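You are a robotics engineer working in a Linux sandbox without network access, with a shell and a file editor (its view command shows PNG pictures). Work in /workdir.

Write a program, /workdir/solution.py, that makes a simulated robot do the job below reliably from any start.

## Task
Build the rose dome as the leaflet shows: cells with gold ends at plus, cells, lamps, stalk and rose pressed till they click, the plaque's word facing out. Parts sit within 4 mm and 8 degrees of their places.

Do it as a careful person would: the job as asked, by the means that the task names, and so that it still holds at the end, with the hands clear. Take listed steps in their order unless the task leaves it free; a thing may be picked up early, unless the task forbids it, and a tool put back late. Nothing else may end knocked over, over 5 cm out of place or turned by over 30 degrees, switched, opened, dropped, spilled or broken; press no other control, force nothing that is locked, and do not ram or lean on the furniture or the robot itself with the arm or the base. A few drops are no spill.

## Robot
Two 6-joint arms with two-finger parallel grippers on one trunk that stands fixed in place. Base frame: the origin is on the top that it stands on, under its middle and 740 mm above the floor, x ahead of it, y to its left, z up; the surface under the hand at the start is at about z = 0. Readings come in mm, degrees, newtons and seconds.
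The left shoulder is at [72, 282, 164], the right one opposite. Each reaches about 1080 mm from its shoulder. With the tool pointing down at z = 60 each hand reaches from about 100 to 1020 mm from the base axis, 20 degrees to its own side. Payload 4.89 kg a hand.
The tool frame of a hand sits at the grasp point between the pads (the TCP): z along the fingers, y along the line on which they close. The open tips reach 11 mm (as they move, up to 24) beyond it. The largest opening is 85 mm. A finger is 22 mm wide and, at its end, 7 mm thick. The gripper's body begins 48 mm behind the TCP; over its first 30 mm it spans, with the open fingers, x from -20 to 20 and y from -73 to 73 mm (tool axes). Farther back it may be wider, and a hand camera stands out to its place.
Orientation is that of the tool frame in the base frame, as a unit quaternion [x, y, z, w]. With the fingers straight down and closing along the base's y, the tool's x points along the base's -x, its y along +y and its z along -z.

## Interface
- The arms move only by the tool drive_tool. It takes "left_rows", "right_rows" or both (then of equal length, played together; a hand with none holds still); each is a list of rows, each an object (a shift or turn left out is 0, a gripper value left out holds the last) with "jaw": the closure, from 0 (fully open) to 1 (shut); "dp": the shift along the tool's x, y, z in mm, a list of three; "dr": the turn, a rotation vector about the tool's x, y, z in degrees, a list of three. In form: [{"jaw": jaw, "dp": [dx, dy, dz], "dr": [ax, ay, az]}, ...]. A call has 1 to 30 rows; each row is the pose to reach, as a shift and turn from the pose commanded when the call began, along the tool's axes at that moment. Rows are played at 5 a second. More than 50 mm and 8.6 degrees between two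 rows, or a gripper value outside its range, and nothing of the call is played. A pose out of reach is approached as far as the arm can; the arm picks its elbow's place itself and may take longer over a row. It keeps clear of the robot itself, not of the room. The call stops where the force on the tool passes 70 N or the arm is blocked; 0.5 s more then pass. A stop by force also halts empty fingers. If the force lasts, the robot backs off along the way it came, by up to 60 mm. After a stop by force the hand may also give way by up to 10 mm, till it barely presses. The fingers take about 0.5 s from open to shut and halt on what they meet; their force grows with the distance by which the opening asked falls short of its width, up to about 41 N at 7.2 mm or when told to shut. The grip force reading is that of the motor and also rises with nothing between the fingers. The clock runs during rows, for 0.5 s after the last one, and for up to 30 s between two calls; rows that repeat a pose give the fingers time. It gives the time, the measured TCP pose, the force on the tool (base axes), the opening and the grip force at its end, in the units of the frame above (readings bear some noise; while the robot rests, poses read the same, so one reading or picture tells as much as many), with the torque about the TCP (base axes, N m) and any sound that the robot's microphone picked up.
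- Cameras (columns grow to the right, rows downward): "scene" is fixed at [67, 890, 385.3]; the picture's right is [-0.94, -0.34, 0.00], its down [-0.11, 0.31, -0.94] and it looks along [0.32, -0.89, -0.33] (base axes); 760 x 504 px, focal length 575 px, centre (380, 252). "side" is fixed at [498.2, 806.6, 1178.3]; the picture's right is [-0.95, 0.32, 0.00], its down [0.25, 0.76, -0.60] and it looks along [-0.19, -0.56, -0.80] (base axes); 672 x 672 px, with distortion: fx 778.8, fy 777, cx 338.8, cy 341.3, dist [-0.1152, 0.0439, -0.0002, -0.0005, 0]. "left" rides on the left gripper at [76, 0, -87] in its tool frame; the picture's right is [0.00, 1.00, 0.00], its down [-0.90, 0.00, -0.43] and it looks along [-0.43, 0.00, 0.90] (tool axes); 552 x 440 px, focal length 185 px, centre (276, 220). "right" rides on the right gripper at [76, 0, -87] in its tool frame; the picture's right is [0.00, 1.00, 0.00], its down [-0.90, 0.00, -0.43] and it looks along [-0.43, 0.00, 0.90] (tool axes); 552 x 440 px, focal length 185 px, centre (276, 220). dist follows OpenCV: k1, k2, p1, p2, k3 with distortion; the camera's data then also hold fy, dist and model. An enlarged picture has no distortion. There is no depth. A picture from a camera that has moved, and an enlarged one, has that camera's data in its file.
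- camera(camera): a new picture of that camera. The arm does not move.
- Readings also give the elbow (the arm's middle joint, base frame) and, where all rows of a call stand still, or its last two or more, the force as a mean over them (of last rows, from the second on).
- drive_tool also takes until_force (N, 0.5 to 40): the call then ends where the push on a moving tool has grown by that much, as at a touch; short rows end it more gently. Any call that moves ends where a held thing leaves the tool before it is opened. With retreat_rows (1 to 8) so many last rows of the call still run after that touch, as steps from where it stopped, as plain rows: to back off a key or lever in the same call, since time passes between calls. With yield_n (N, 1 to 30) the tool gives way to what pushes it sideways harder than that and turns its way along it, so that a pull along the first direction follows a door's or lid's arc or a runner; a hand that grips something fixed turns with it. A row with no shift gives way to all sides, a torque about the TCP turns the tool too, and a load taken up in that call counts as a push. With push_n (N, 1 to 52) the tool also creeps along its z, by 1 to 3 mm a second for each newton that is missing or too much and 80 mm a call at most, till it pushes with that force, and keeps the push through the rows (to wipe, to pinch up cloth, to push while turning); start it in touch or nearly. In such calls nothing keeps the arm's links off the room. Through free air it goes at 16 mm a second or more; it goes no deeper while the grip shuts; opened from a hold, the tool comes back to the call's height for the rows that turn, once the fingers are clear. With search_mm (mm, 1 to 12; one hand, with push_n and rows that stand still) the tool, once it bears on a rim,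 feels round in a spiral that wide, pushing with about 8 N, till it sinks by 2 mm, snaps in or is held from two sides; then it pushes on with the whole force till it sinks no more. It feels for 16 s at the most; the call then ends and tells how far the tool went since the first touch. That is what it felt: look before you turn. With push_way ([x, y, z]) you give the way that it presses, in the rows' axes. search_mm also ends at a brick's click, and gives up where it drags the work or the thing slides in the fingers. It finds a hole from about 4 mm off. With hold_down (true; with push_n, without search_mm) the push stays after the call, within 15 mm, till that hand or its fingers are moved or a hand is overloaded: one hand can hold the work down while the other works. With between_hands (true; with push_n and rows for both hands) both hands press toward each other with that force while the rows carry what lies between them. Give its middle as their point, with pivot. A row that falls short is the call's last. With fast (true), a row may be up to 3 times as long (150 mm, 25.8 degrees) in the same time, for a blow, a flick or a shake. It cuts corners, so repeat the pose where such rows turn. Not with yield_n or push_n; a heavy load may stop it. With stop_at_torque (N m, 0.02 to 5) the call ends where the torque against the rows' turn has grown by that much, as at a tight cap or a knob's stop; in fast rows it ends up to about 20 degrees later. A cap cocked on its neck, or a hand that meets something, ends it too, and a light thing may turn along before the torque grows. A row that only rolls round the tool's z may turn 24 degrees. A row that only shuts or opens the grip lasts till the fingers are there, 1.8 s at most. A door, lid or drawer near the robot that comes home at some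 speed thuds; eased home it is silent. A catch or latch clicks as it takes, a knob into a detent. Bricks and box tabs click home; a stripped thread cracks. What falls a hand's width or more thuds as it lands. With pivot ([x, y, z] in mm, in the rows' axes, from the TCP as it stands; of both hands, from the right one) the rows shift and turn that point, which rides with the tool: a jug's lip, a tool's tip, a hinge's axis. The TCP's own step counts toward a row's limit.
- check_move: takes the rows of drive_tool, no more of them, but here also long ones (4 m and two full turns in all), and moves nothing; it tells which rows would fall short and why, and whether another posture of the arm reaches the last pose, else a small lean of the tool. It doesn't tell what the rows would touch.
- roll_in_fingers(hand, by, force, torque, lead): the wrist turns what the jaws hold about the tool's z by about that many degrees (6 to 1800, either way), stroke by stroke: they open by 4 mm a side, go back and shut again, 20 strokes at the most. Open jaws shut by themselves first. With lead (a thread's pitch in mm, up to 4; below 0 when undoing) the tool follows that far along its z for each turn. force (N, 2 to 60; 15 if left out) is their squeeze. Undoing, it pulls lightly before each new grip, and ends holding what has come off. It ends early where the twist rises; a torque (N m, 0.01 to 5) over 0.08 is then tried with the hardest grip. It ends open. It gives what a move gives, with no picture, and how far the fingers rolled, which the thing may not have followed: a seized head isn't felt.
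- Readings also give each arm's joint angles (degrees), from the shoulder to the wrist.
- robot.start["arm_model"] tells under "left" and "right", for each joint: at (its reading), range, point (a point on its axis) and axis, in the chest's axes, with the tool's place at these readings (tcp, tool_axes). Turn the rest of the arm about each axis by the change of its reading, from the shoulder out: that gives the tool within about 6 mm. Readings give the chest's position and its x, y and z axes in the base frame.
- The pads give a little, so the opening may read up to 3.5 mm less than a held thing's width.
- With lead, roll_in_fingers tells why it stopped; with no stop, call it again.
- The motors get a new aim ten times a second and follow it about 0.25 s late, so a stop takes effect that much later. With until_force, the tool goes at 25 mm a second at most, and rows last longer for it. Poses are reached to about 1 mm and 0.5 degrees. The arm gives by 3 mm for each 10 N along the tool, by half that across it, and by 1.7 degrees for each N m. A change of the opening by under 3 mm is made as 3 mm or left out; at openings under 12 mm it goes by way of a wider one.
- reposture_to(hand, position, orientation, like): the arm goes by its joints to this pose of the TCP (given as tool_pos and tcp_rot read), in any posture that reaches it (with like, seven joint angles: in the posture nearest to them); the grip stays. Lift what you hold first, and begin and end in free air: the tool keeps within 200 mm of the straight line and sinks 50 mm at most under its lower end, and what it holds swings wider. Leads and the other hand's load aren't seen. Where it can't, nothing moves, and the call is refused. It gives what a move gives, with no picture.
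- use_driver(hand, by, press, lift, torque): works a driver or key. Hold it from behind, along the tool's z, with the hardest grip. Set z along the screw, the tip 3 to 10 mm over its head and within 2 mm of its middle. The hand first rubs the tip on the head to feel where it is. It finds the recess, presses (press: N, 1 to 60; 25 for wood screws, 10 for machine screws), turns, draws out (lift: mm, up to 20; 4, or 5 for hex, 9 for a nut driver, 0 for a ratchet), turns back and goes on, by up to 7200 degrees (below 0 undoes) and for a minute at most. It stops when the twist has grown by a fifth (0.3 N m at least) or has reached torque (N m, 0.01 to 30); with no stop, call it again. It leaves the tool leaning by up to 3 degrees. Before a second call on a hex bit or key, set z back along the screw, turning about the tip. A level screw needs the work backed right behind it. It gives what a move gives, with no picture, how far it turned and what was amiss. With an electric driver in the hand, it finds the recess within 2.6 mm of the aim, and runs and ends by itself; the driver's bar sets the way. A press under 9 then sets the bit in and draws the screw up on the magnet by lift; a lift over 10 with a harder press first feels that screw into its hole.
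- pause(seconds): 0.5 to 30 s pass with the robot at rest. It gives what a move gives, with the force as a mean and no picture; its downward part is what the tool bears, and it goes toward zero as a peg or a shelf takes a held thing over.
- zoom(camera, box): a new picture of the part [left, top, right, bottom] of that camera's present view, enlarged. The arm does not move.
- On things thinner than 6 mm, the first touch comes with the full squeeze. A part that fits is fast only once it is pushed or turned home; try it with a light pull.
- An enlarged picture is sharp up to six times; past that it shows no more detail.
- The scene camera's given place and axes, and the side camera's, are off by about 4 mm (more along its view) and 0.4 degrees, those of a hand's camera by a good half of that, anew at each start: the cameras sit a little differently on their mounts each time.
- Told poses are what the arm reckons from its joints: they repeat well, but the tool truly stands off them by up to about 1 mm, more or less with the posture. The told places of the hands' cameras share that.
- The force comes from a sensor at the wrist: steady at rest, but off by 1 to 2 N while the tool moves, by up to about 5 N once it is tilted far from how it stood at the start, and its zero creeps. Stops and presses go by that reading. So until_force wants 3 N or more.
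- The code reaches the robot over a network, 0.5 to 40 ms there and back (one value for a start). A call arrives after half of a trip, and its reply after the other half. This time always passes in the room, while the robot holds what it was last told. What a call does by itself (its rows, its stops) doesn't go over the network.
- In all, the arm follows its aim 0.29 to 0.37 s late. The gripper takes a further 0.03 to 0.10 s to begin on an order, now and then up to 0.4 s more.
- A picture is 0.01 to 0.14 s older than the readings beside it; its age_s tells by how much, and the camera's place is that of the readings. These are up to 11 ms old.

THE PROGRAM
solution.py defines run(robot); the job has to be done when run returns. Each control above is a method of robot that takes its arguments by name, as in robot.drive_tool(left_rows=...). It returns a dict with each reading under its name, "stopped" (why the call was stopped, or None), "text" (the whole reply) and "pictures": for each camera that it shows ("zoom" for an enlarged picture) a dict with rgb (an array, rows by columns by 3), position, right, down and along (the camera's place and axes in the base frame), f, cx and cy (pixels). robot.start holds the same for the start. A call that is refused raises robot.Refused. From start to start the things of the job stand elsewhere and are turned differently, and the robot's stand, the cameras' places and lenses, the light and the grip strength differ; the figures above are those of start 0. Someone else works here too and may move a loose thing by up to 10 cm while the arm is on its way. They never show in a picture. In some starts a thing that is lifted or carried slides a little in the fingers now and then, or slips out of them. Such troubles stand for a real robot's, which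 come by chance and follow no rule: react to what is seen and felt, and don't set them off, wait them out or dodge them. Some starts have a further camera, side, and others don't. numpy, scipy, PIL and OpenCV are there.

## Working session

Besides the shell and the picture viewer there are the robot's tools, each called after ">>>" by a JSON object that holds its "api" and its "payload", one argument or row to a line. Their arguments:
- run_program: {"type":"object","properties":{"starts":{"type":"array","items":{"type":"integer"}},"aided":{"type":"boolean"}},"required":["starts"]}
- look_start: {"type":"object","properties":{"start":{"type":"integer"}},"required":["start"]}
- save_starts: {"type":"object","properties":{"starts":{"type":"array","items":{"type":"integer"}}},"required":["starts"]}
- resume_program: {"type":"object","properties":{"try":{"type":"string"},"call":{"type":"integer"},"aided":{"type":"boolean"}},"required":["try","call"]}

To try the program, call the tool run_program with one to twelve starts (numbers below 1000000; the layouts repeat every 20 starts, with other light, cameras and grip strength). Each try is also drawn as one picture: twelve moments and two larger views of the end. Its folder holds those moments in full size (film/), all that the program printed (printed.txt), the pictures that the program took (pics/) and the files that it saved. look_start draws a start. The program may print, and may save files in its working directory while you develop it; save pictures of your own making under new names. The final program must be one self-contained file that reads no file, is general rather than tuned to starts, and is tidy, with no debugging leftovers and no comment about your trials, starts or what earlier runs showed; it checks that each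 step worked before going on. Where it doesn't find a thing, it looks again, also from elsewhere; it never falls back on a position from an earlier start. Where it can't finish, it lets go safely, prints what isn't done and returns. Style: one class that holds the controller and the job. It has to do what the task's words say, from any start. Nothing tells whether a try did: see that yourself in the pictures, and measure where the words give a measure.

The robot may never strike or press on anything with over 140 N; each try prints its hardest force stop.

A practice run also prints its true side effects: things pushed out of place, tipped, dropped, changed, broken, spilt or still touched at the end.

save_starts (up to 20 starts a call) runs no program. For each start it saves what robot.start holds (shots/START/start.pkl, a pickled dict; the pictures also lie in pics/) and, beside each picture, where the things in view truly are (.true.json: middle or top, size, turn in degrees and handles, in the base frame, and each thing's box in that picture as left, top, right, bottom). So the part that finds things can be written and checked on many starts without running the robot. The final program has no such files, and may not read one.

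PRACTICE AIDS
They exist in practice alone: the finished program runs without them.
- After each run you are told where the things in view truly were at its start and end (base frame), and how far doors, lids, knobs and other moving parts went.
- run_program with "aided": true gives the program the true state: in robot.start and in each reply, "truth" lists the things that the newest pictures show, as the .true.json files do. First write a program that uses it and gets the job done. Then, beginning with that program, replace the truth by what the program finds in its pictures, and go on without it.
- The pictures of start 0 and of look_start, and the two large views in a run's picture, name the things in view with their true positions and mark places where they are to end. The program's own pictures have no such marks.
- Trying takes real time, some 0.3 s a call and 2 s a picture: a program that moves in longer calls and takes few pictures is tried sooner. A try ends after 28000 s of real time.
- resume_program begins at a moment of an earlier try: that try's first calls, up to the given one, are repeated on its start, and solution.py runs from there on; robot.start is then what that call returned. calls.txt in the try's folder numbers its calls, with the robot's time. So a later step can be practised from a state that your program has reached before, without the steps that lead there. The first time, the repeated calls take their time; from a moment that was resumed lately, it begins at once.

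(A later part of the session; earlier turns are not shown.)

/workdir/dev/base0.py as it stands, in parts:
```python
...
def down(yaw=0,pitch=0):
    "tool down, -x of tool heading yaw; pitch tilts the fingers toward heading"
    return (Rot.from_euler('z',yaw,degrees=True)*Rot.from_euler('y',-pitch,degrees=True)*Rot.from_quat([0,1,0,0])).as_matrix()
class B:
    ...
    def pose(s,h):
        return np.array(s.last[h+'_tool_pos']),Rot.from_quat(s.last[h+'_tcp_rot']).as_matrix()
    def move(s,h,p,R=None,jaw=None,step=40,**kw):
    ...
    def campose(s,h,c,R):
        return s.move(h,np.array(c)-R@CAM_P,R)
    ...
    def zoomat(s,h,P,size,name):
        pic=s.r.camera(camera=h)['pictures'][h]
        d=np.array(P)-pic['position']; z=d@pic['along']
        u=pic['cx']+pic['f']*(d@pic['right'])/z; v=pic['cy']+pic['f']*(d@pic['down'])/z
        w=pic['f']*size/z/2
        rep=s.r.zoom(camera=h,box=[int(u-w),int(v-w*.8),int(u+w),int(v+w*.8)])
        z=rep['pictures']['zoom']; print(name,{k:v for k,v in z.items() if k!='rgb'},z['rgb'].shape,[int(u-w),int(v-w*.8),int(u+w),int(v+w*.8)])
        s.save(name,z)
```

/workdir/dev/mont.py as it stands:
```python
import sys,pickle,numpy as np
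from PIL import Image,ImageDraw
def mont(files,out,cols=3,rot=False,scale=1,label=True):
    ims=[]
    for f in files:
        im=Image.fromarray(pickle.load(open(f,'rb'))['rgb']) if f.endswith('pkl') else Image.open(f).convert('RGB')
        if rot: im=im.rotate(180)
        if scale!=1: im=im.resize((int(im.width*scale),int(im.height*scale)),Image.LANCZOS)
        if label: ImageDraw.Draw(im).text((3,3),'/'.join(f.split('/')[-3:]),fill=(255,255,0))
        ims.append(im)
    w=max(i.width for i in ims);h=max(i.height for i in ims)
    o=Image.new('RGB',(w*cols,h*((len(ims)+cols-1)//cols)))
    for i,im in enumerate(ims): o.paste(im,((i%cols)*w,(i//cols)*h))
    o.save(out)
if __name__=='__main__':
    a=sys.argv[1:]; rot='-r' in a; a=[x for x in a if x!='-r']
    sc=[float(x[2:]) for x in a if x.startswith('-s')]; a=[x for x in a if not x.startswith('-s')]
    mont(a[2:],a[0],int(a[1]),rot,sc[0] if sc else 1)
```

View /workdir/pics/m.png

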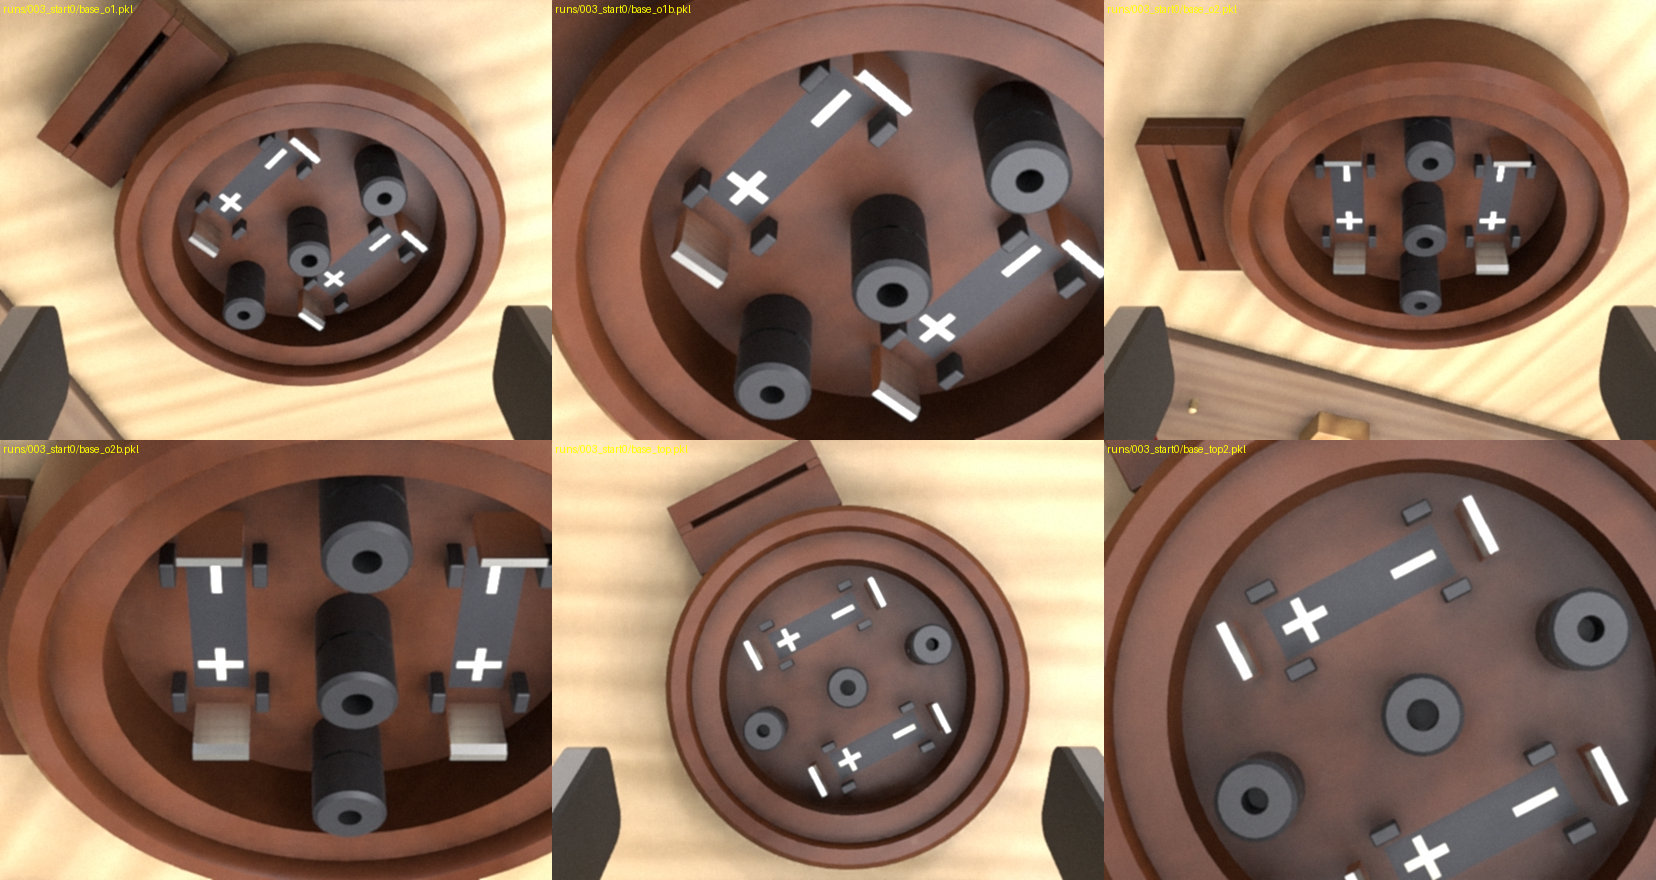

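View /workdir/pics/m2.png

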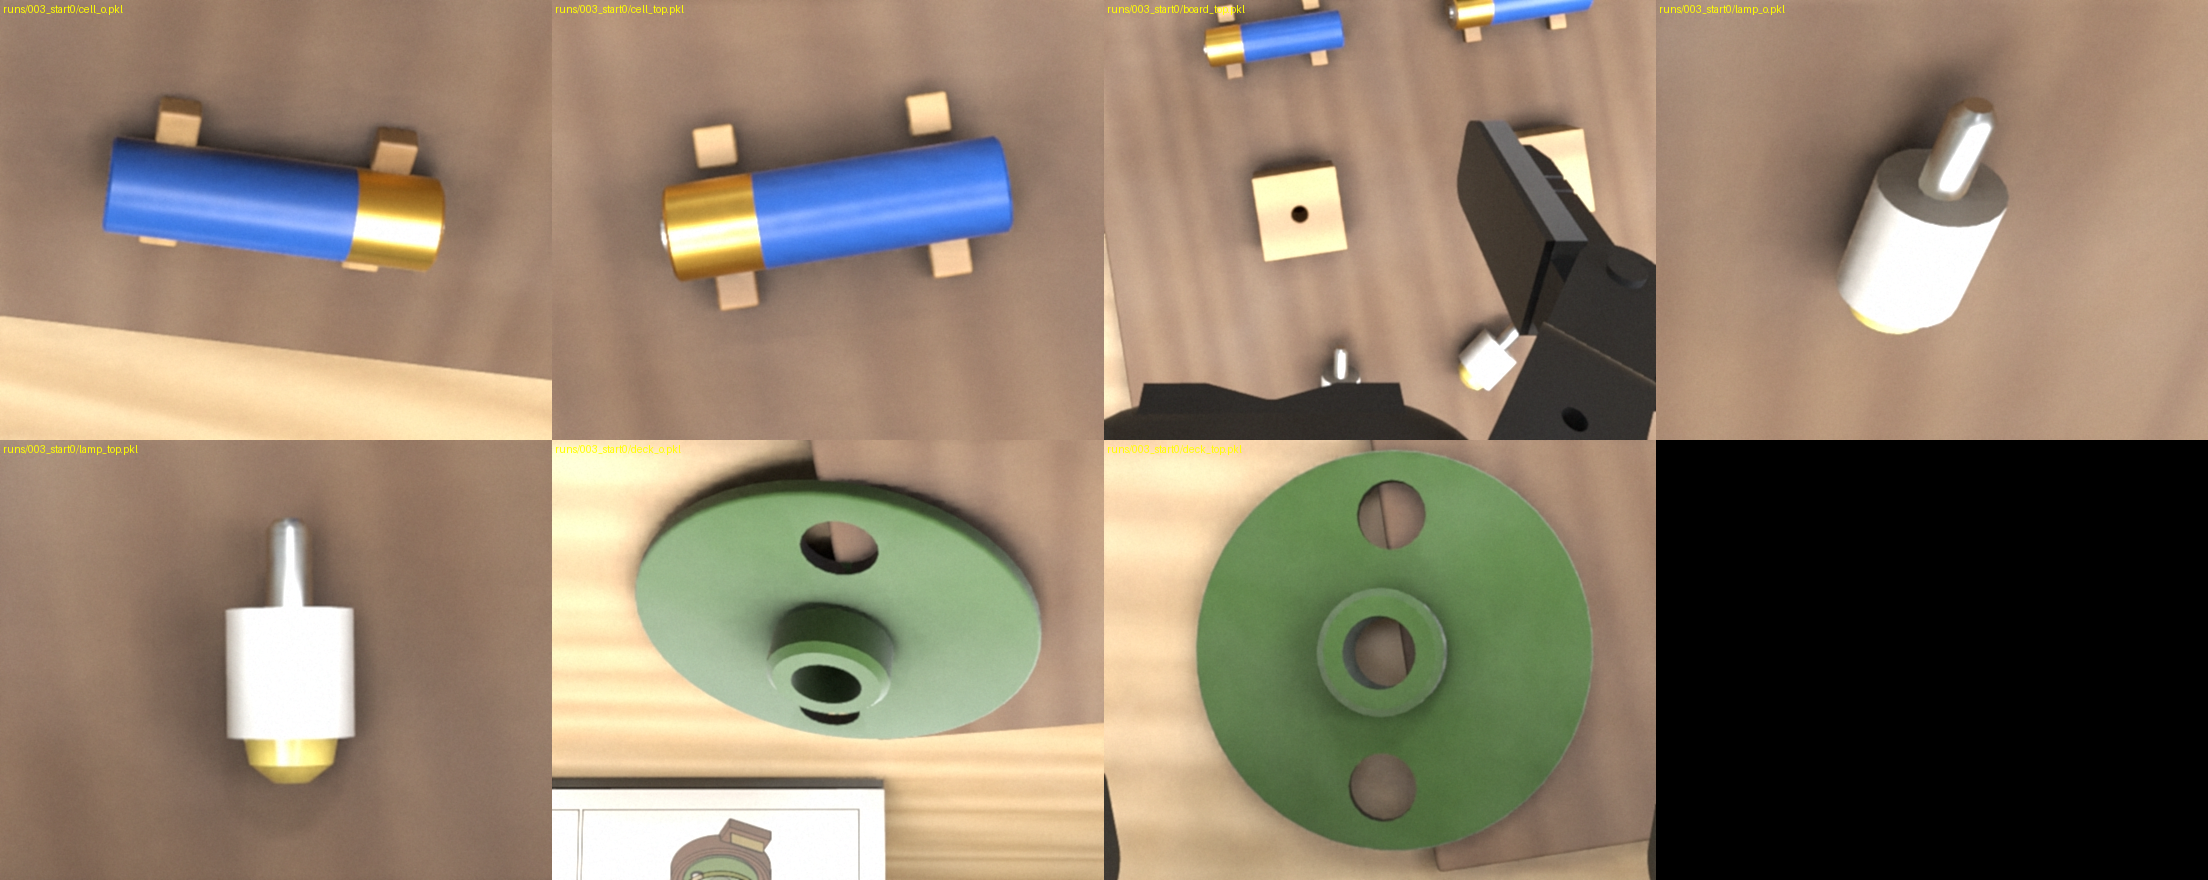

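View /workdir/pics/m3.png

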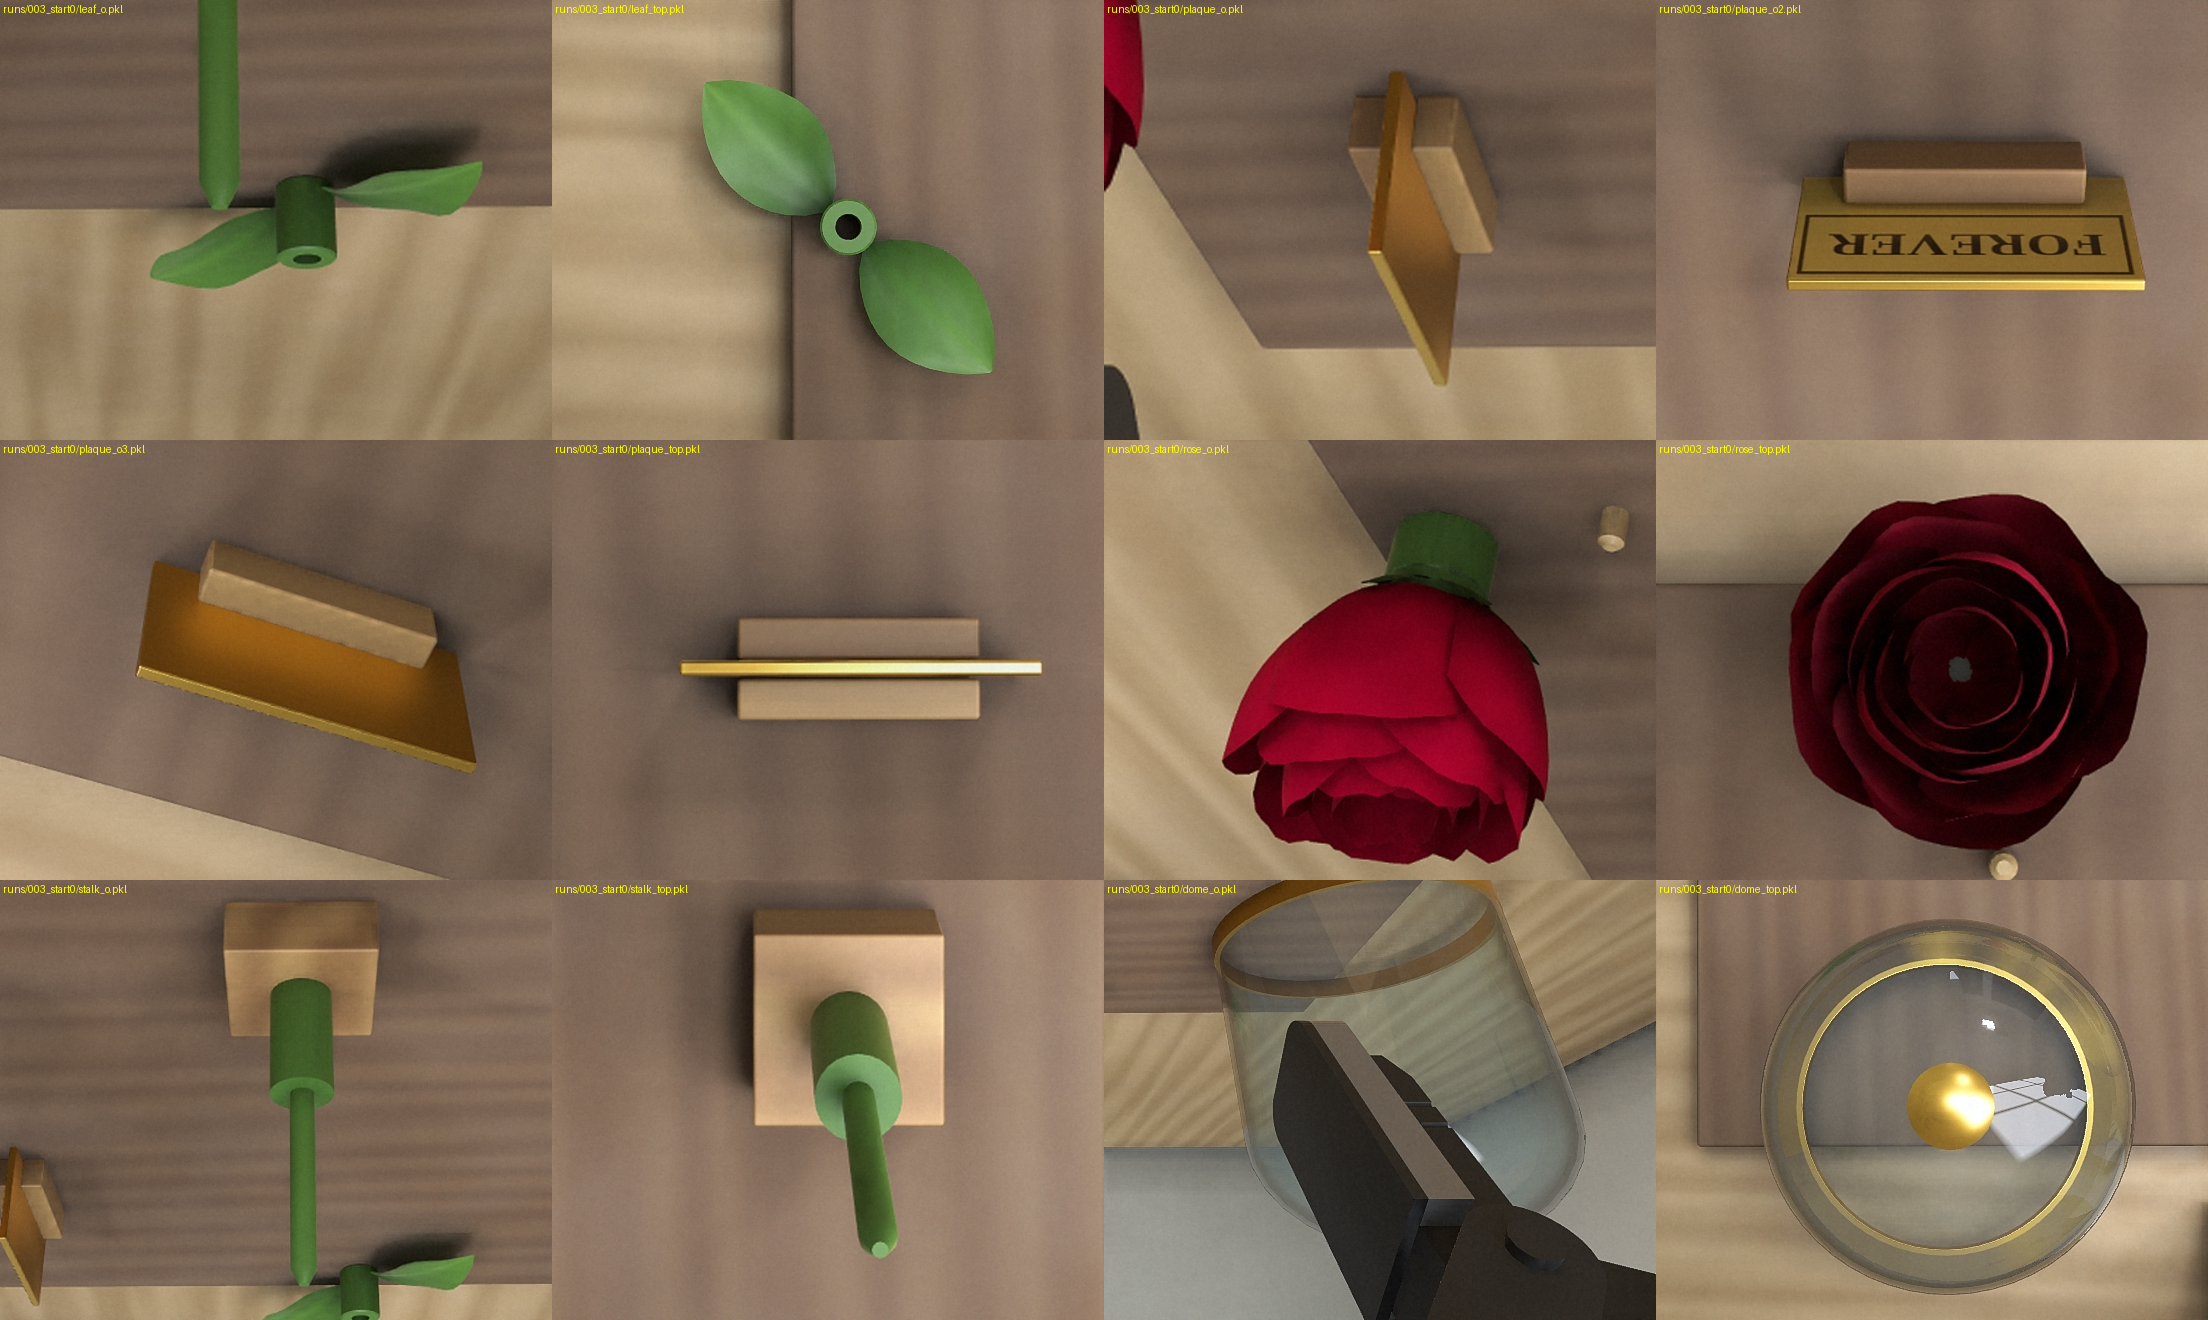

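View /workdir/runs/003_start0/film.png

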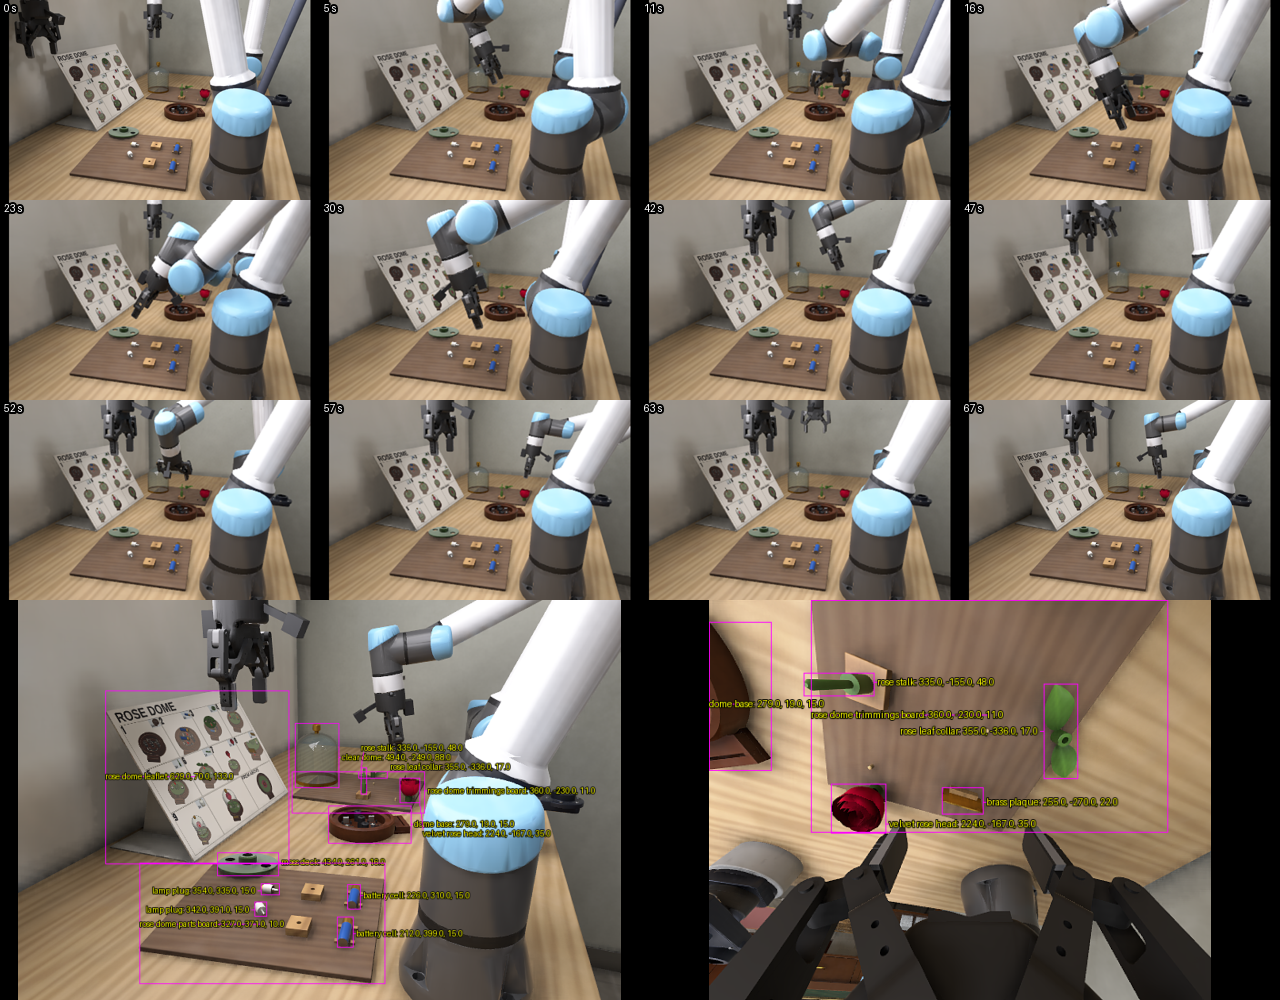

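```bash
cd /workdir; cat > dev/geo.py <<'E'
import numpy as np,cv2,pickle
def load(f): return pickle.load(open(f,'rb'))
def proj(pic,P):
    d=np.asarray(P,float)-pic['position']; z=d@pic['along']
    return np.stack([pic['cx']+pic['f']*(d@pic['right'])/z,pic['cy']+pic['f']*(d@pic['down'])/z],-1)
def ray(pic,uv):
    uv=np.asarray(uv,float)
    d=pic['along']+((uv[...,0:1]-pic['cx'])*pic['right']+(uv[...,1:2]-pic['cy'])*pic['down'])/pic['f']
    return d/np.linalg.norm(d,axis=-1,keepdims=True)
def onz(pic,uv,z):
    d=ray(pic,uv); return pic['position']+d*((z-pic['position'][2])/d[...,2:3])
def tri(obs):
    A=np.zeros((3,3));b=np.zeros(3)
    for pic,uv in obs:
        d=ray(pic,uv);M=np.eye(3)-np.outer(d,d);A+=M;b+=M@pic['position']
    return np.linalg.solve(A,b)
def rect(pic,o,ex,ey,hw,hh,s,grid=10):
    xs=np.arange(-hw*s,hw*s+1)/s; ys=-np.arange(-hh*s,hh*s+1)/s
    P=np.array(o,float)+xs[None,:,None]*np.array(ex,float)+ys[:,None,None]*np.array(ey,float)
    uv=proj(pic,P).astype(np.float32)-0.5
    im=cv2.remap(pic['rgb'],uv[...,0],uv[...,1],cv2.INTER_CUBIC)
    if grid:
        ov=im.copy()
        for g in range(-(hw//grid)*grid,hw+1,grid):
            cv2.line(ov,(int((g+hw)*s),0),(int((g+hw)*s),im.shape[0]),(0,255,255),1)
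            cv2.putText(im,str(g),(int((g+hw)*s)+2,12),0,.4,(255,255,0));cv2.putText(ov,str(g),(int((g+hw)*s)+2,12),0,.4,(255,255,0))
        for g in range(-(hh//grid)*grid,hh+1,grid):
            cv2.line(ov,(0,int((hh-g)*s)),(im.shape[1],int((hh-g)*s)),(0,255,255),1)
            cv2.putText(im,str(g),(2,int((hh-g)*s)-2),0,.4,(255,255,0));cv2.putText(ov,str(g),(2,int((hh-g)*s)-2),0,.4,(255,255,0))
        im=cv2.addWeighted(im,.65,ov,.35,0)
    return im
def save(f,im): cv2.imwrite(f,im[...,::-1])
E
cat > dev/t.py <<'E'
from geo import *
R='../runs/003_start0/'
o1,o1b,o2,o2b,t,t2=[load(R+f'base_{n}.pkl') for n in ('o1','o1b','o2','o2b','top','top2')]
yaw=np.radians(-63);ex=np.array([np.cos(yaw),np.sin(yaw),0]);ey=np.array([-ex[1],ex[0],0])
c=tri([(o1b,(892-552,294)),(o2b,(357,704-440)),(t2,(1423-1104,715-440))]);print('centre',c)
def loc(p): return np.round([(p-c)@ex,(p-c)@ey,p[2]],1)
print('sockA',loc(tri([(o1b,(1029-552,181)),(o2b,(367,562-440)),(t2,(1590-1104,629-440))])))
print('sockB',loc(tri([(o1b,(772-552,394)),(o2b,(350,817-440)),(t2,(1255-1104,800-440))])))
print('plus1',loc(tri([(o1b,(747-552,188)),(o2b,(220,664-440)),(t2,(1305-1104,620-440))])))
print('plus2',loc(tri([(o1b,(937-552,328)),(o2b,(479,664-440)),(t2,(1427-1104,857-440))])))
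print('minus1',loc(tri([(o1b,(831-552,108)),(t2,(1413-1104,564-440))])))
print('minus2',loc(tri([(o1b,(1021-552,261)),(t2,(1535-1104,802-440))])))
print('contact+1',loc(tri([(o1b,(698-552,270)),(o2b,(221,755-440)),(t2,(1235-1104,651-440))])))
print('contact-1',loc(tri([(o1b,(884-552,92)),(o2b,(209,562-440)),(t2,(1481-1104,524-440))])))
print('post',loc(tri([(o1b,(761-552,238)),(o2b,(263,700-440)),(t2,(1301-1104,669-440))])))
print('post',loc(tri([(o1b,(695-552,190)),(o2b,(178,700-440)),(t2,(1260-1104,591-440))])))
print('slot end',loc(tri([(o1,(76,146)),(o2,(1184-1104,254)),(t,(692-552,524-440))])))
print('slot end',loc(tri([(o1,(166,32)),(o2,(1173-1104,159)),(t,(809-552,466-440))])))
print('block corner',loc(tri([(o1,(37,136)),(o2,(1152-1104,270)),(t,(667-552,509-440))])))
print(loc(np.array([279,19,15.])))
a=rect(t,[c[0],c[1],30],ex,ey,100,100,5); b=rect(t,[c[0],c[1],24],ex,ey,100,100,5)
save('../pics/m.png',np.hstack([a,b]))
E
cd dev; python3 t.py
```

```text
centre [290.05001745  26.94872348  27.80012425]
sockA [-35.7  -0.1  28.4]
sockB [35.9  0.1 27.4]
plus1 [ 12.8 -27.8   4.2]
plus2 [12.6 27.8  4.2]
minus1 [-13.  -28.9   6.5]
minus2 [-12.9  26.5   5.8]
contact+1 [ 27.4 -27.6  17.6]
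contact-1 [-27.4 -27.9  18.4]
post [ 18.  -19.    9.2]
post [ 18.  -36.9   9.5]
slot end [ 24.4 -87.4  13.9]
slot end [-26.2 -85.   14.5]
block corner [ 29.8 -98.7  16.1]
[  2.1 -13.5  15. ]
```

View /workdir/pics/m.png

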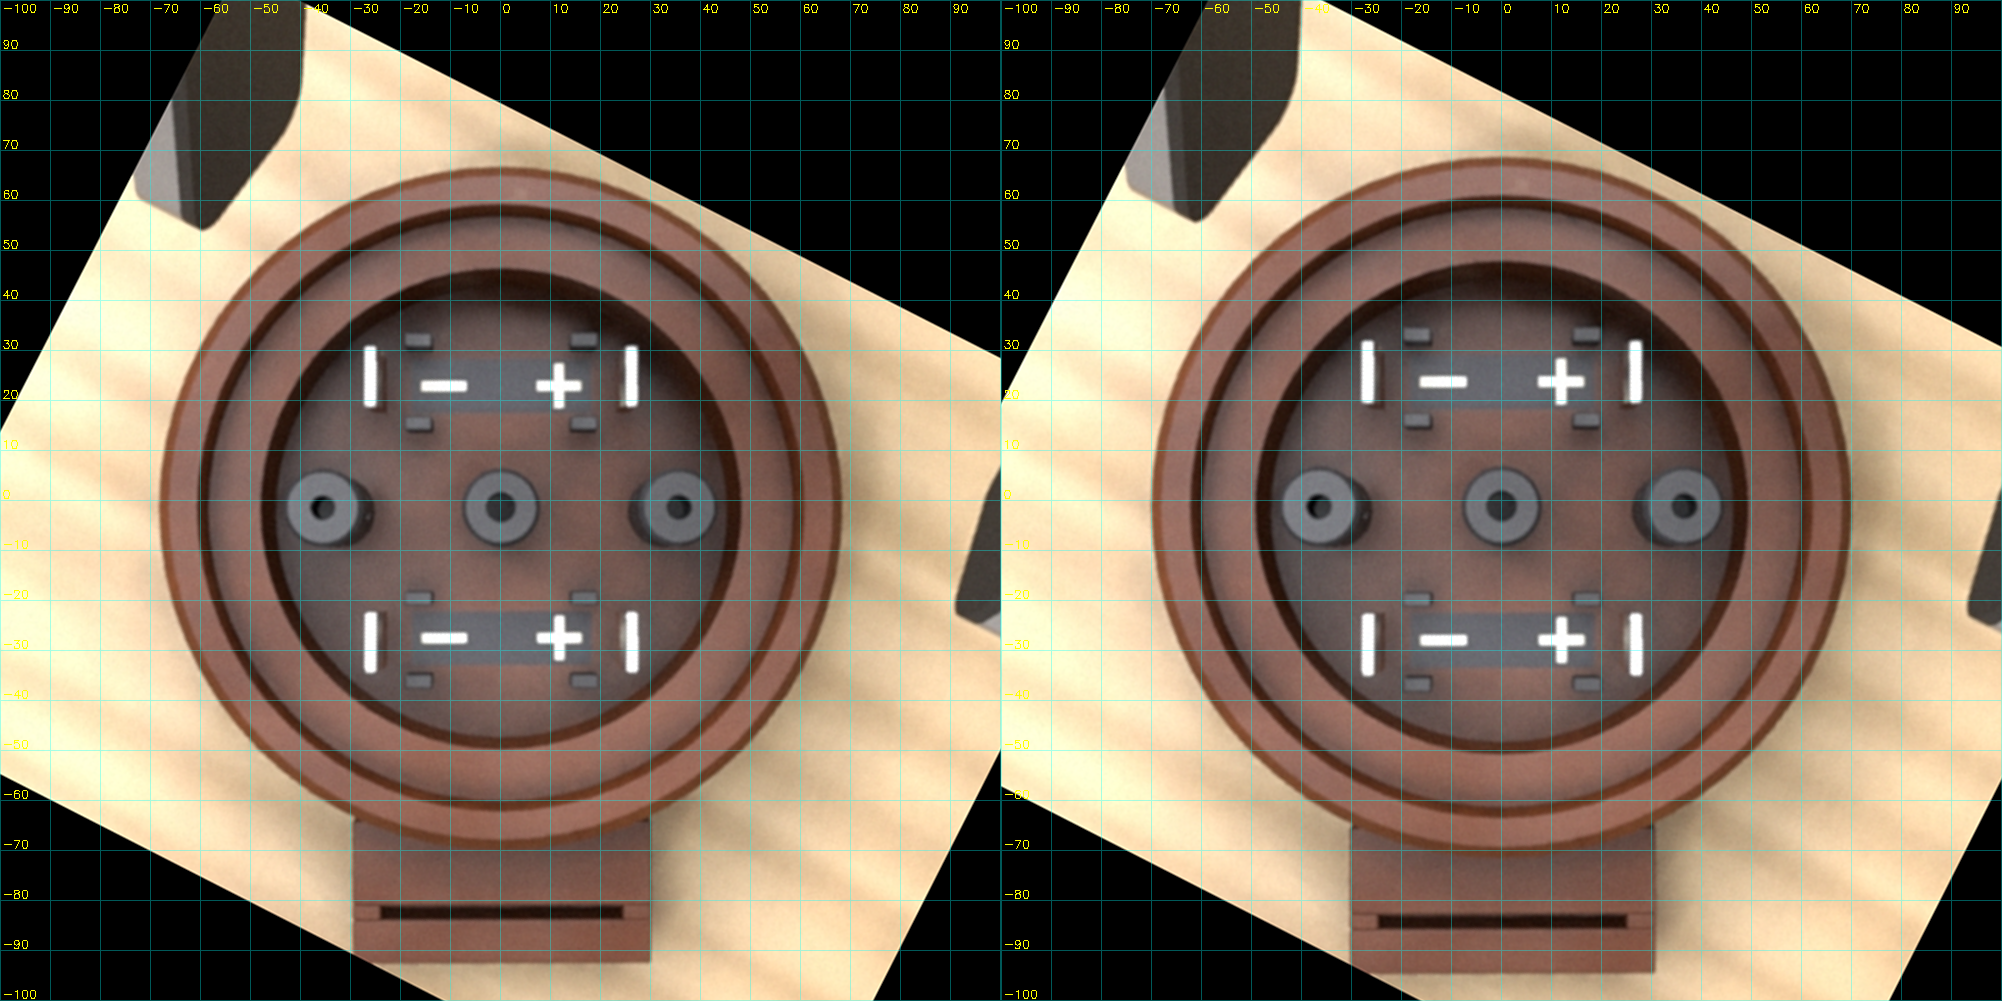

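```bash
cd /workdir; cat dev/base0.py > solution.py; cat >> solution.py <<'E'
def run(robot):
    b=B(robot)
    h='left'
    p,R=b.pose(h)
    def go(p1,R1,rest=0,**kw):
        nonlocal p,R
        dp=R.T@(np.array(p1,float)-p); dr=Rot.from_matrix(R.T@R1).as_rotvec(degrees=True)
        n=int(max(1,np.ceil(np.linalg.norm(dp)/40),np.ceil(np.linalg.norm(dr)/8)))
        rows=[dict(dp=list(dp*(i+1)/n),dr=list(dr*(i+1)/n)) for i in range(n)]
        rows+=[rows[-1]]*rest
        b.last=robot.drive_tool(left_rows=rows,**kw); p,R=np.array(p1,float),R1
        rep('go')
    def rep(t):
        q,Q=b.pose(h); print(t,b.last['time'],np.round(q-p,2),np.round(Rot.from_matrix(Q@R.T).as_rotvec(degrees=True),2),b.last['left_contact_force'],b.last['left_width'],b.last['stopped'])
    def wait(n=2):
        for i in range(n): b.last=robot.pause(seconds=0.5); rep('  pause')
    go([450,300,330],down()); wait(3)
    go([400,150,200],down(30)); wait(3)
    go([400,150,100],down(30)); wait(2)
    go([401,150,100],down(30)); wait(2)
    go([401,150.5,100],down(30)); wait(2)
    go([400.7,150.5,100],down(30)); wait(2)
    go([400.7,150.5,100],down(30.5)); wait(2)
    go([420,140,60],down(0),rest=3); wait(2)
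    r=robot.check_move(left_rows=[dict(dp=[300,0,0]),dict(dp=[300,200,0],dr=[0,0,170])]); print({k:v for k,v in r.items() if k!='pictures'})
    r=robot.check_move(left_rows=[dict(dp=[10,0,0])]); print({k:v for k,v in r.items() if k!='pictures'})
    for jaw in (0,0.2,0.4,0.6,0.7,0.8,0.9,1.0):
        b.last=robot.drive_tool(left_rows=[dict(jaw=jaw)]*3); print('jaw',jaw,b.last['left_width'],b.last['left_finger_force'],b.last['time'])
        b.move(h,[420,140,32],down(0)); 
        b.move(h,[420,140,0],down(0),until_force=4,step=3)
        b.last=robot.pause(seconds=1); print('   touch',b.last['left_tool_pos'],b.last['left_contact_force'],b.last['time'])
        b.move(h,[420,140,60],down(0)); 
    print(b.last['text'])
    b.move(h,[400,100,120],down(0))
    b.move('right',[400,-150,300],down(0))
    R=down(90,50); b.campose('right',np.array([400,100,140])-R@CAM_R[:,2]*260,R)
    for yaw in (0,90):
      for jaw in (0,0.8):
        b.move(h,[400,100,120],down(yaw),jaw=jaw); robot.pause(seconds=1)
        b.zoomat('right',[400,100,150],200,f'grip{yaw}_{jaw}')
        b.save(f'own{yaw}_{jaw}',robot.zoom(camera='left',box=[166,190,386,365])['pictures']['zoom'])
E
```

```text
(no output)
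```

>>> {"api": "run_program", "payload": {
  "starts": [0]
}}

```text
start 0: the program ran to its end; ended at 98 s after 91 calls; force stops 0; side effects: none; picture: runs/005_start0/film.png
truly, at the start (base frame, mm): dome base middle [279.0, 19.0, 15.0], turned -63.0 degrees; moss deck middle [434.0, 261.0, 16.0], turned -2.0 degrees; rose leaf collar middle [355.0, -336.0, 17.0], turned -135.0 degrees; brass plaque middle [255.0, -270.0, 22.0], turned -90.0 degrees; clear dome middle [494.0, -249.0, 88.0], turned -31.0 degrees; battery cell middle [212.0, 399.0, 15.0], turned -81.0 degrees; battery cell middle [226.0, 310.0, 15.0], turned -81.0 degrees; lamp plug middle [342.0, 391.0, 15.0], turned 46.0 degrees; lamp plug middle [354.0, 335.0, 15.0], turned 91.0 degrees; rose stalk middle [335.0, -155.0, 48.0], turned -90.0 degrees; velvet rose head middle [224.0, -167.0, 35.0], turned 142.0 degrees; rose dome trimmings board middle [360.0, -230.0, 11.0], turned -90.0 degrees; rose dome leaflet middle [629.0, 70.0, 133.0], turned -90.0 degrees; rose dome parts board middle [327.0, 371.0, 10.0], turned -81.0 degrees
truly, at the end (base frame, mm): dome base middle [279.0, 19.0, 15.0], turned -63.0 degrees; moss deck middle [434.0, 261.0, 16.0], turned -2.0 degrees; rose leaf collar middle [355.0, -336.0, 17.0], turned -135.0 degrees; brass plaque middle [255.0, -270.0, 22.0], turned -90.0 degrees; clear dome middle [494.0, -249.0, 88.0], turned -31.0 degrees; battery cell middle [212.0, 399.0, 15.0], turned -81.0 degrees; battery cell middle [226.0, 310.0, 15.0], turned -81.0 degrees; lamp plug middle [342.0, 391.0, 15.0], turned 46.0 degrees; lamp plug middle [354.0, 335.0, 15.0], turned 91.0 degrees; rose stalk middle [335.0, -155.0, 48.0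], turned -90.0 degrees; velvet rose head middle [224.0, -167.0, 35.0], turned 142.0 degrees; rose dome leaflet middle [629.0, 70.0, 133.0], turned -90.0 degrees; rose dome trimmings board middle [360.0, -230.0, 11.0], turned -90.0 degrees; rose dome parts board middle [327.0, 371.0, 10.0], turned -81.0 degrees
_tool_pos: [509.0, -236.4, 300.9]
right_tcp_rot: [0.0, 1.0, 0.0, 0.0]
right_contact_force: [0.3, -0.1, 0.2]
right_ft_torque: [0.0, 0.05, -0.02]
right_width: 85.1
right_finger_force: 0.0
right_joint angles: [6.2, -3.2, 0.0, 99.8, 96.6, 90.0, 6.2]
right_elbow: [35.9, -416.1, 588.0]
left joints allow a turn about the tool's z of: [190.0, -150.0]
chest position: [-0.1, -0.1, 164.0]
chest axes: [[1.0, 0.0, 0.0], [0.0, 1.0, 0.0], [0.0, 0.0, 1.0]]
move left [400 100 120] -> [399.8  99.4 119.3] rot err 0.36 None [-0.4, -0.2, 0.1] 0.0 [26.8, 3.8, 0.0, 121.5, 125.3, 90.3, 26.8] []
move right [ 400 -150  300] -> [ 399.1 -149.9  300. ] rot err 0.26 None [0.1, -0.6, -0.2] 85.1 [20.6, -10.6, 0.0, 106.4, 96.0, 90.2, 20.6] []
move right [400.  -36.2 207.4] -> [400.5 -36.1 207.7] rot err 0.35 None [1.4, -0.1, 0.6] 85.1 [10.2, -4.3, 0.0, 133.2, 140.7, 40.8, -74.5] []
move left [400 100 120] -> [400.7 100.  120.8] rot err 0.26 None [-0.2, -0.2, -0.2] 85.1 [26.5, 3.5, 0.0, 121.6, 125.4, 89.8, 26.4] []
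grip0_0 {'position': array([ 401. , -151.7,  205.1]), 'right': array([-1.    , -0.0017,  0.002 ]), 'down': array([0.0016, 0.245 , 0.9695]), 'along': array([-0.0022,  0.9695, -0.245 ]), 'f': 707.8, 'cx': 276.0, 'cy': 199.0, 'age_s': 0.039} (440, 552, 3) [204, 168, 348, 283]
move left [400 100 120] -> [399.6  99.6 119.5] rot err 0.16 None [-0.1, -0.7, 0.9] 17.0 [26.6, 3.6, 0.0, 121.7, 125.4, 89.9, 26.6] []
grip0_0.8 {'position': array([ 401. , -151.7,  205.1]), 'right': array([-1.    , -0.0018,  0.002 ]), 'down': array([0.0016, 0.245 , 0.9695]), 'along': array([-0.0022,  0.9695, -0.245 ]), 'f': 707.8, 'cx': 276.0, 'cy': 199.0, 'age_s': 0.048} (440, 552, 3) [204, 168, 348, 283]
move left [400 100 120] -> [399.8  99.8 120.7] rot err 0.23 None [-0.9, 0.1, 0.1] 85.1 [26.7, 3.6, 0.0, 121.5, 125.1, 90.1, 116.6] []
grip90_0 {'position': array([ 401. , -151.7,  205.1]), 'right': array([-1.    , -0.0017,  0.002 ]), 'down': array([0.0015, 0.245 , 0.9695]), 'along': array([-0.0022,  0.9695, -0.245 ]), 'f': 707.8, 'cx': 276.0, 'cy': 199.0, 'age_s': 0.04} (440, 552, 3) [204, 168, 348, 283]
move left [400 100 120] -> [400.1  99.7 119.2] rot err 0.34 None [0.0, 0.0, -0.1] 16.3 [26.7, 3.7, 0.0, 121.6, 125.4, 90.1, 117.0] []
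grip90_0.8 {'position': array([ 401.1, -151.7,  205.2]), 'right': array([-1.    , -0.0018,  0.0019]), 'down': array([0.0015, 0.245 , 0.9695]), 'along': array([-0.0022,  0.9695, -0.245 ]), 'f': 707.8, 'cx': 276.0, 'cy': 199.0, 'age_s': 0.049} (440, 552, 3) [204, 168, 348, 283]
```

```bash
cd /workdir; R=runs/005_start0; head -80 $R/printed.txt | cut -c1-420 | grep -v "^move left \[420 140  [36]"; python3 dev/mont.py pics/m.png 4 $R/grip*.pkl $R/own*.pkl
```

```text
go 1.9 [-0.9  0.6 -0.1] [ 0.   -0.23  0.  ] [0.0, 0.5, 1.2] 85.1 None
  pause 2.9 [-0.1  0.5  0. ] [0. 0. 0.] [0.0, 0.8, 1.2] 85.1 None
  pause 3.9 [-0.1  0.5  0. ] [0. 0. 0.] [-0.1, 0.5, 1.1] 85.1 None
  pause 5.0 [-0.1  0.5  0. ] [0. 0. 0.] [0.1, 0.5, 1.1] 85.1 None
go 6.9 [-1.   0.  -0.4] [-0.14  0.08  0.02] [-0.5, 1.0, 0.3] 85.1 None
  pause 7.9 [-0.3  0.3  0.4] [0.08 0.14 0.02] [-0.4, 0.2, 0.5] 85.1 None
  pause 8.9 [-0.3  0.3  0.4] [0.08 0.14 0.02] [-0.3, 0.2, 0.7] 85.1 None
  pause 9.9 [-0.3  0.3  0.4] [0.08 0.14 0.02] [-0.3, 0.3, 0.7] 85.1 None
go 11.2 [0.  0.1 0. ] [0.08 0.14 0.02] [-0.4, -0.3, 0.1] 85.1 None
  pause 12.2 [-0.6  0.4  0.4] [0.11 0.03 0.02] [-1.0, -0.1, -0.3] 85.1 None
  pause 13.2 [-0.6  0.4  0.4] [0.08 0.14 0.02] [-1.1, -0.1, -0.2] 85.1 None
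go 14.0 [0.  0.  0.4] [0.08 0.14 0.13] [-0.2, 0.3, 0.1] 85.1 None
  pause 15.0 [0.  0.  0.5] [0.08 0.14 0.02] [-0.3, 0.5, 0.0] 85.1 None
  pause 16.1 [0.  0.  0.5] [0.08 0.14 0.02] [-0.3, 0.3, -0.1] 85.1 None
go 16.9 [-0.5  0.2  0.5] [0.11 0.03 0.02] [0.1, -0.1, 0.2] 85.1 None
  pause 17.9 [-0.5  0.2  0.4] [0.08 0.14 0.02] [-0.2, -0.1, 0.2] 85.1 None
  pause 18.9 [-0.5  0.2  0.5] [0.08 0.14 0.02] [0.0, -0.3, 0.5] 85.1 None
go 19.8 [-0.2  0.2  0.5] [0.08 0.14 0.02] [0.0, -0.2, 0.2] 85.1 None
  pause 20.8 [-0.2  0.2  0.5] [0.08 0.14 0.02] [-0.3, -0.2, 0.3] 85.1 None
  pause 21.8 [-0.2  0.2  0.5] [0.08 0.14 0.02] [0.0, -0.3, 0.4] 85.1 None
go 22.6 [-0.2  0.2  0.4] [0.08 0.14 0.1 ] [0.4, 0.4, 0.3] 85.1 None
  pause 23.6 [-0.2  0.2  0.4] [ 0.08  0.14 -0.01] [0.5, 0.3, 0.0] 85.1 None
  pause 24.6 [-0.2  0.2  0.4] [ 0.08  0.14 -0.01] [0.3, 0.3, 0.2] 85.1 None
go 26.7 [ 0.2 -0.2 -0.2] [ 0.   -0.11  0.  ] [-0.1, 0.0, 1.7] 85.1 None
  pause 27.7 [ 0.2 -0.1 -0.1] [ 0.   -0.11  0.  ] [-0.4, 0.3, 1.4] 85.1 None
  pause 28.7 [ 0.2 -0.1 -0.1] [ 0.   -0.11  0.  ] [-0.4, 0.4, 1.3] 85.1 None
{'stopped': None, 'text': "left hand would fall short: row 2 (row 2: the arm would meet the robot's body; short by 141.0 mm and 120.0 degrees; no clear posture reaches the last pose from here)", 'left hand would fall short': "row 2 (row 2: the arm would meet the robot's body; short by 141.0 mm and 120.0 degrees; no clear posture reaches the last pose from here)"}
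{'stopped': None, 'text': 'every row is in reach', 'every row is in reach': ''}
jaw 0 85.1 0.1 30.0
move left [420 140   0] -> [420.5 140.1  10.8] rot err 0.11 stopped in row 10 (left hand): the force on the tool changed by as much as was asked; the commanded pose now lies on the row's line, as far along as the tool got [0.1, 0.6, 1.2] 85.1 [20.8, 15.2, 0.0, 129.8, 145.1, 90.0, 20.8] []
   touch [420.5, 140.1, 10.8] [-0.1, 1.0, 0.6] 34.8
jaw 0.2 68.5 0.1 37.2
move left [420 140   0] -> [420.3 139.8  16.9] rot err 0.26 stopped in row 7 (left hand): the force on the tool changed by as much as was asked; the commanded pose now lies on the row's line, as far along as the tool got [-0.4, -0.2, 2.0] 68.5 [20.7, 14.4, 0.0, 129.6, 143.9, 89.8, 20.6] []
   touch [420.3, 139.8, 16.9] [-0.4, -0.1, 1.2] 41.5
jaw 0.4 51.1 0.1 44.0
move left [420 140   0] -> [420.3 139.6  20.7] rot err 0.26 stopped in row 6 (left hand): the force on the tool changed by as much as was asked; the commanded pose now lies on the row's line, as far along as the tool got [-0.2, 0.0, 1.8] 51.1 [20.7, 13.9, 0.0, 129.3, 142.9, 89.9, 20.7] []
   touch [420.3, 139.6, 20.7] [-0.2, 0.0, 1.5] 48.0
jaw 0.6 34.4 0.1 50.5
move left [420 140   0] -> [419.5 139.6  23. ] rot err 0.26 stopped in row 5 (left hand): the force on the tool changed by as much as was asked; the commanded pose now lies on the row's line, as far along as the tool got [-0.9, -0.9, 0.9] 34.4 [20.7, 13.5, 0.0, 129.3, 142.6, 89.9, 20.7] []
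   touch [420.9, 139.9, 23.0] [-0.5, -0.2, 0.7] 54.4
jaw 0.7 25.2 0.1 56.6
move left [420 140   0] -> [420.  139.9  23.8] rot err 0.32 stopped in row 5 (left hand): the force on the tool changed by as much as was asked; the commanded pose now lies on the row's line, as far along as the tool got [-0.1, 0.9, 2.1] 25.2 [20.9, 13.4, 0.0, 129.1, 142.3, 90.1, 20.9] []
   touch [420.1, 139.9, 23.8] [-0.6, 1.0, 1.3] 60.5
jaw 0.8 17.0 0.1 62.7
move left [420 140   0] -> [419.9 140.1  24.1] rot err 0.16 stopped in row 5 (left hand): the force on the tool changed by as much as was asked; the commanded pose now lies on the row's line, as far along as the tool got [-0.3, 0.2, 1.6] 17.0 [20.8, 13.3, 0.0, 129.2, 142.3, 90.1, 20.8] []
   touch [419.9, 140.1, 24.1] [-0.2, 0.0, 0.9] 66.5
jaw 0.9 8.9 0.0 68.8
move left [420 140   0] -> [419.7 139.9  24.2] rot err 0.11 stopped in row 5 (left hand): the force on the tool changed by as much as was asked; the commanded pose now lies on the row's line, as far along as the tool got [-1.1, 0.6, 1.2] 8.9 [20.8, 13.3, 0.0, 129.2, 142.5, 90.1, 20.8] []
   touch [419.8, 139.9, 24.2] [-1.2, 0.5, 0.7] 72.6
jaw 1.0 0.0 33.1 74.9
move left [420 140   0] -> [420.4 140.4  23.8] rot err 0.34 stopped in row 5 (left hand): the force on the tool changed by as much as was asked; the commanded pose now lies on the row's line, as far along as the tool got [0.4, -0.7, 0.9] 0.0 [20.6, 13.3, 0.0, 129.5, 142.9, 89.7, 20.5] []
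   touch [420.4, 140.4, 23.8] [0.2, -0.5, 0.5] 78.9
time: 79.7
left_tool_pos: [419.4, 140.0, 60.6]
left_tcp_rot: [0.0, 1.0, 0.001, -0.001]
left_contact_force: [-0.2, 0.1, -0.4]
left_ft_torque: [0.0, -0.04, -0.01]
left_width: 0.0
left_finger_force: 32.8
left_joint angles: [20.9, 8.6, 0.0, 127.4, 135.8, 90.1, 20.8]
left_elbow: [117.0, 391.0, 584.1]
right_tool_pos: [509.0, -236.4, 300.9]
right_tcp_rot: [0.0, 1.0, 0.0, 0.0]
right_contact_force: [0.3, -0.1, 0.2]
```

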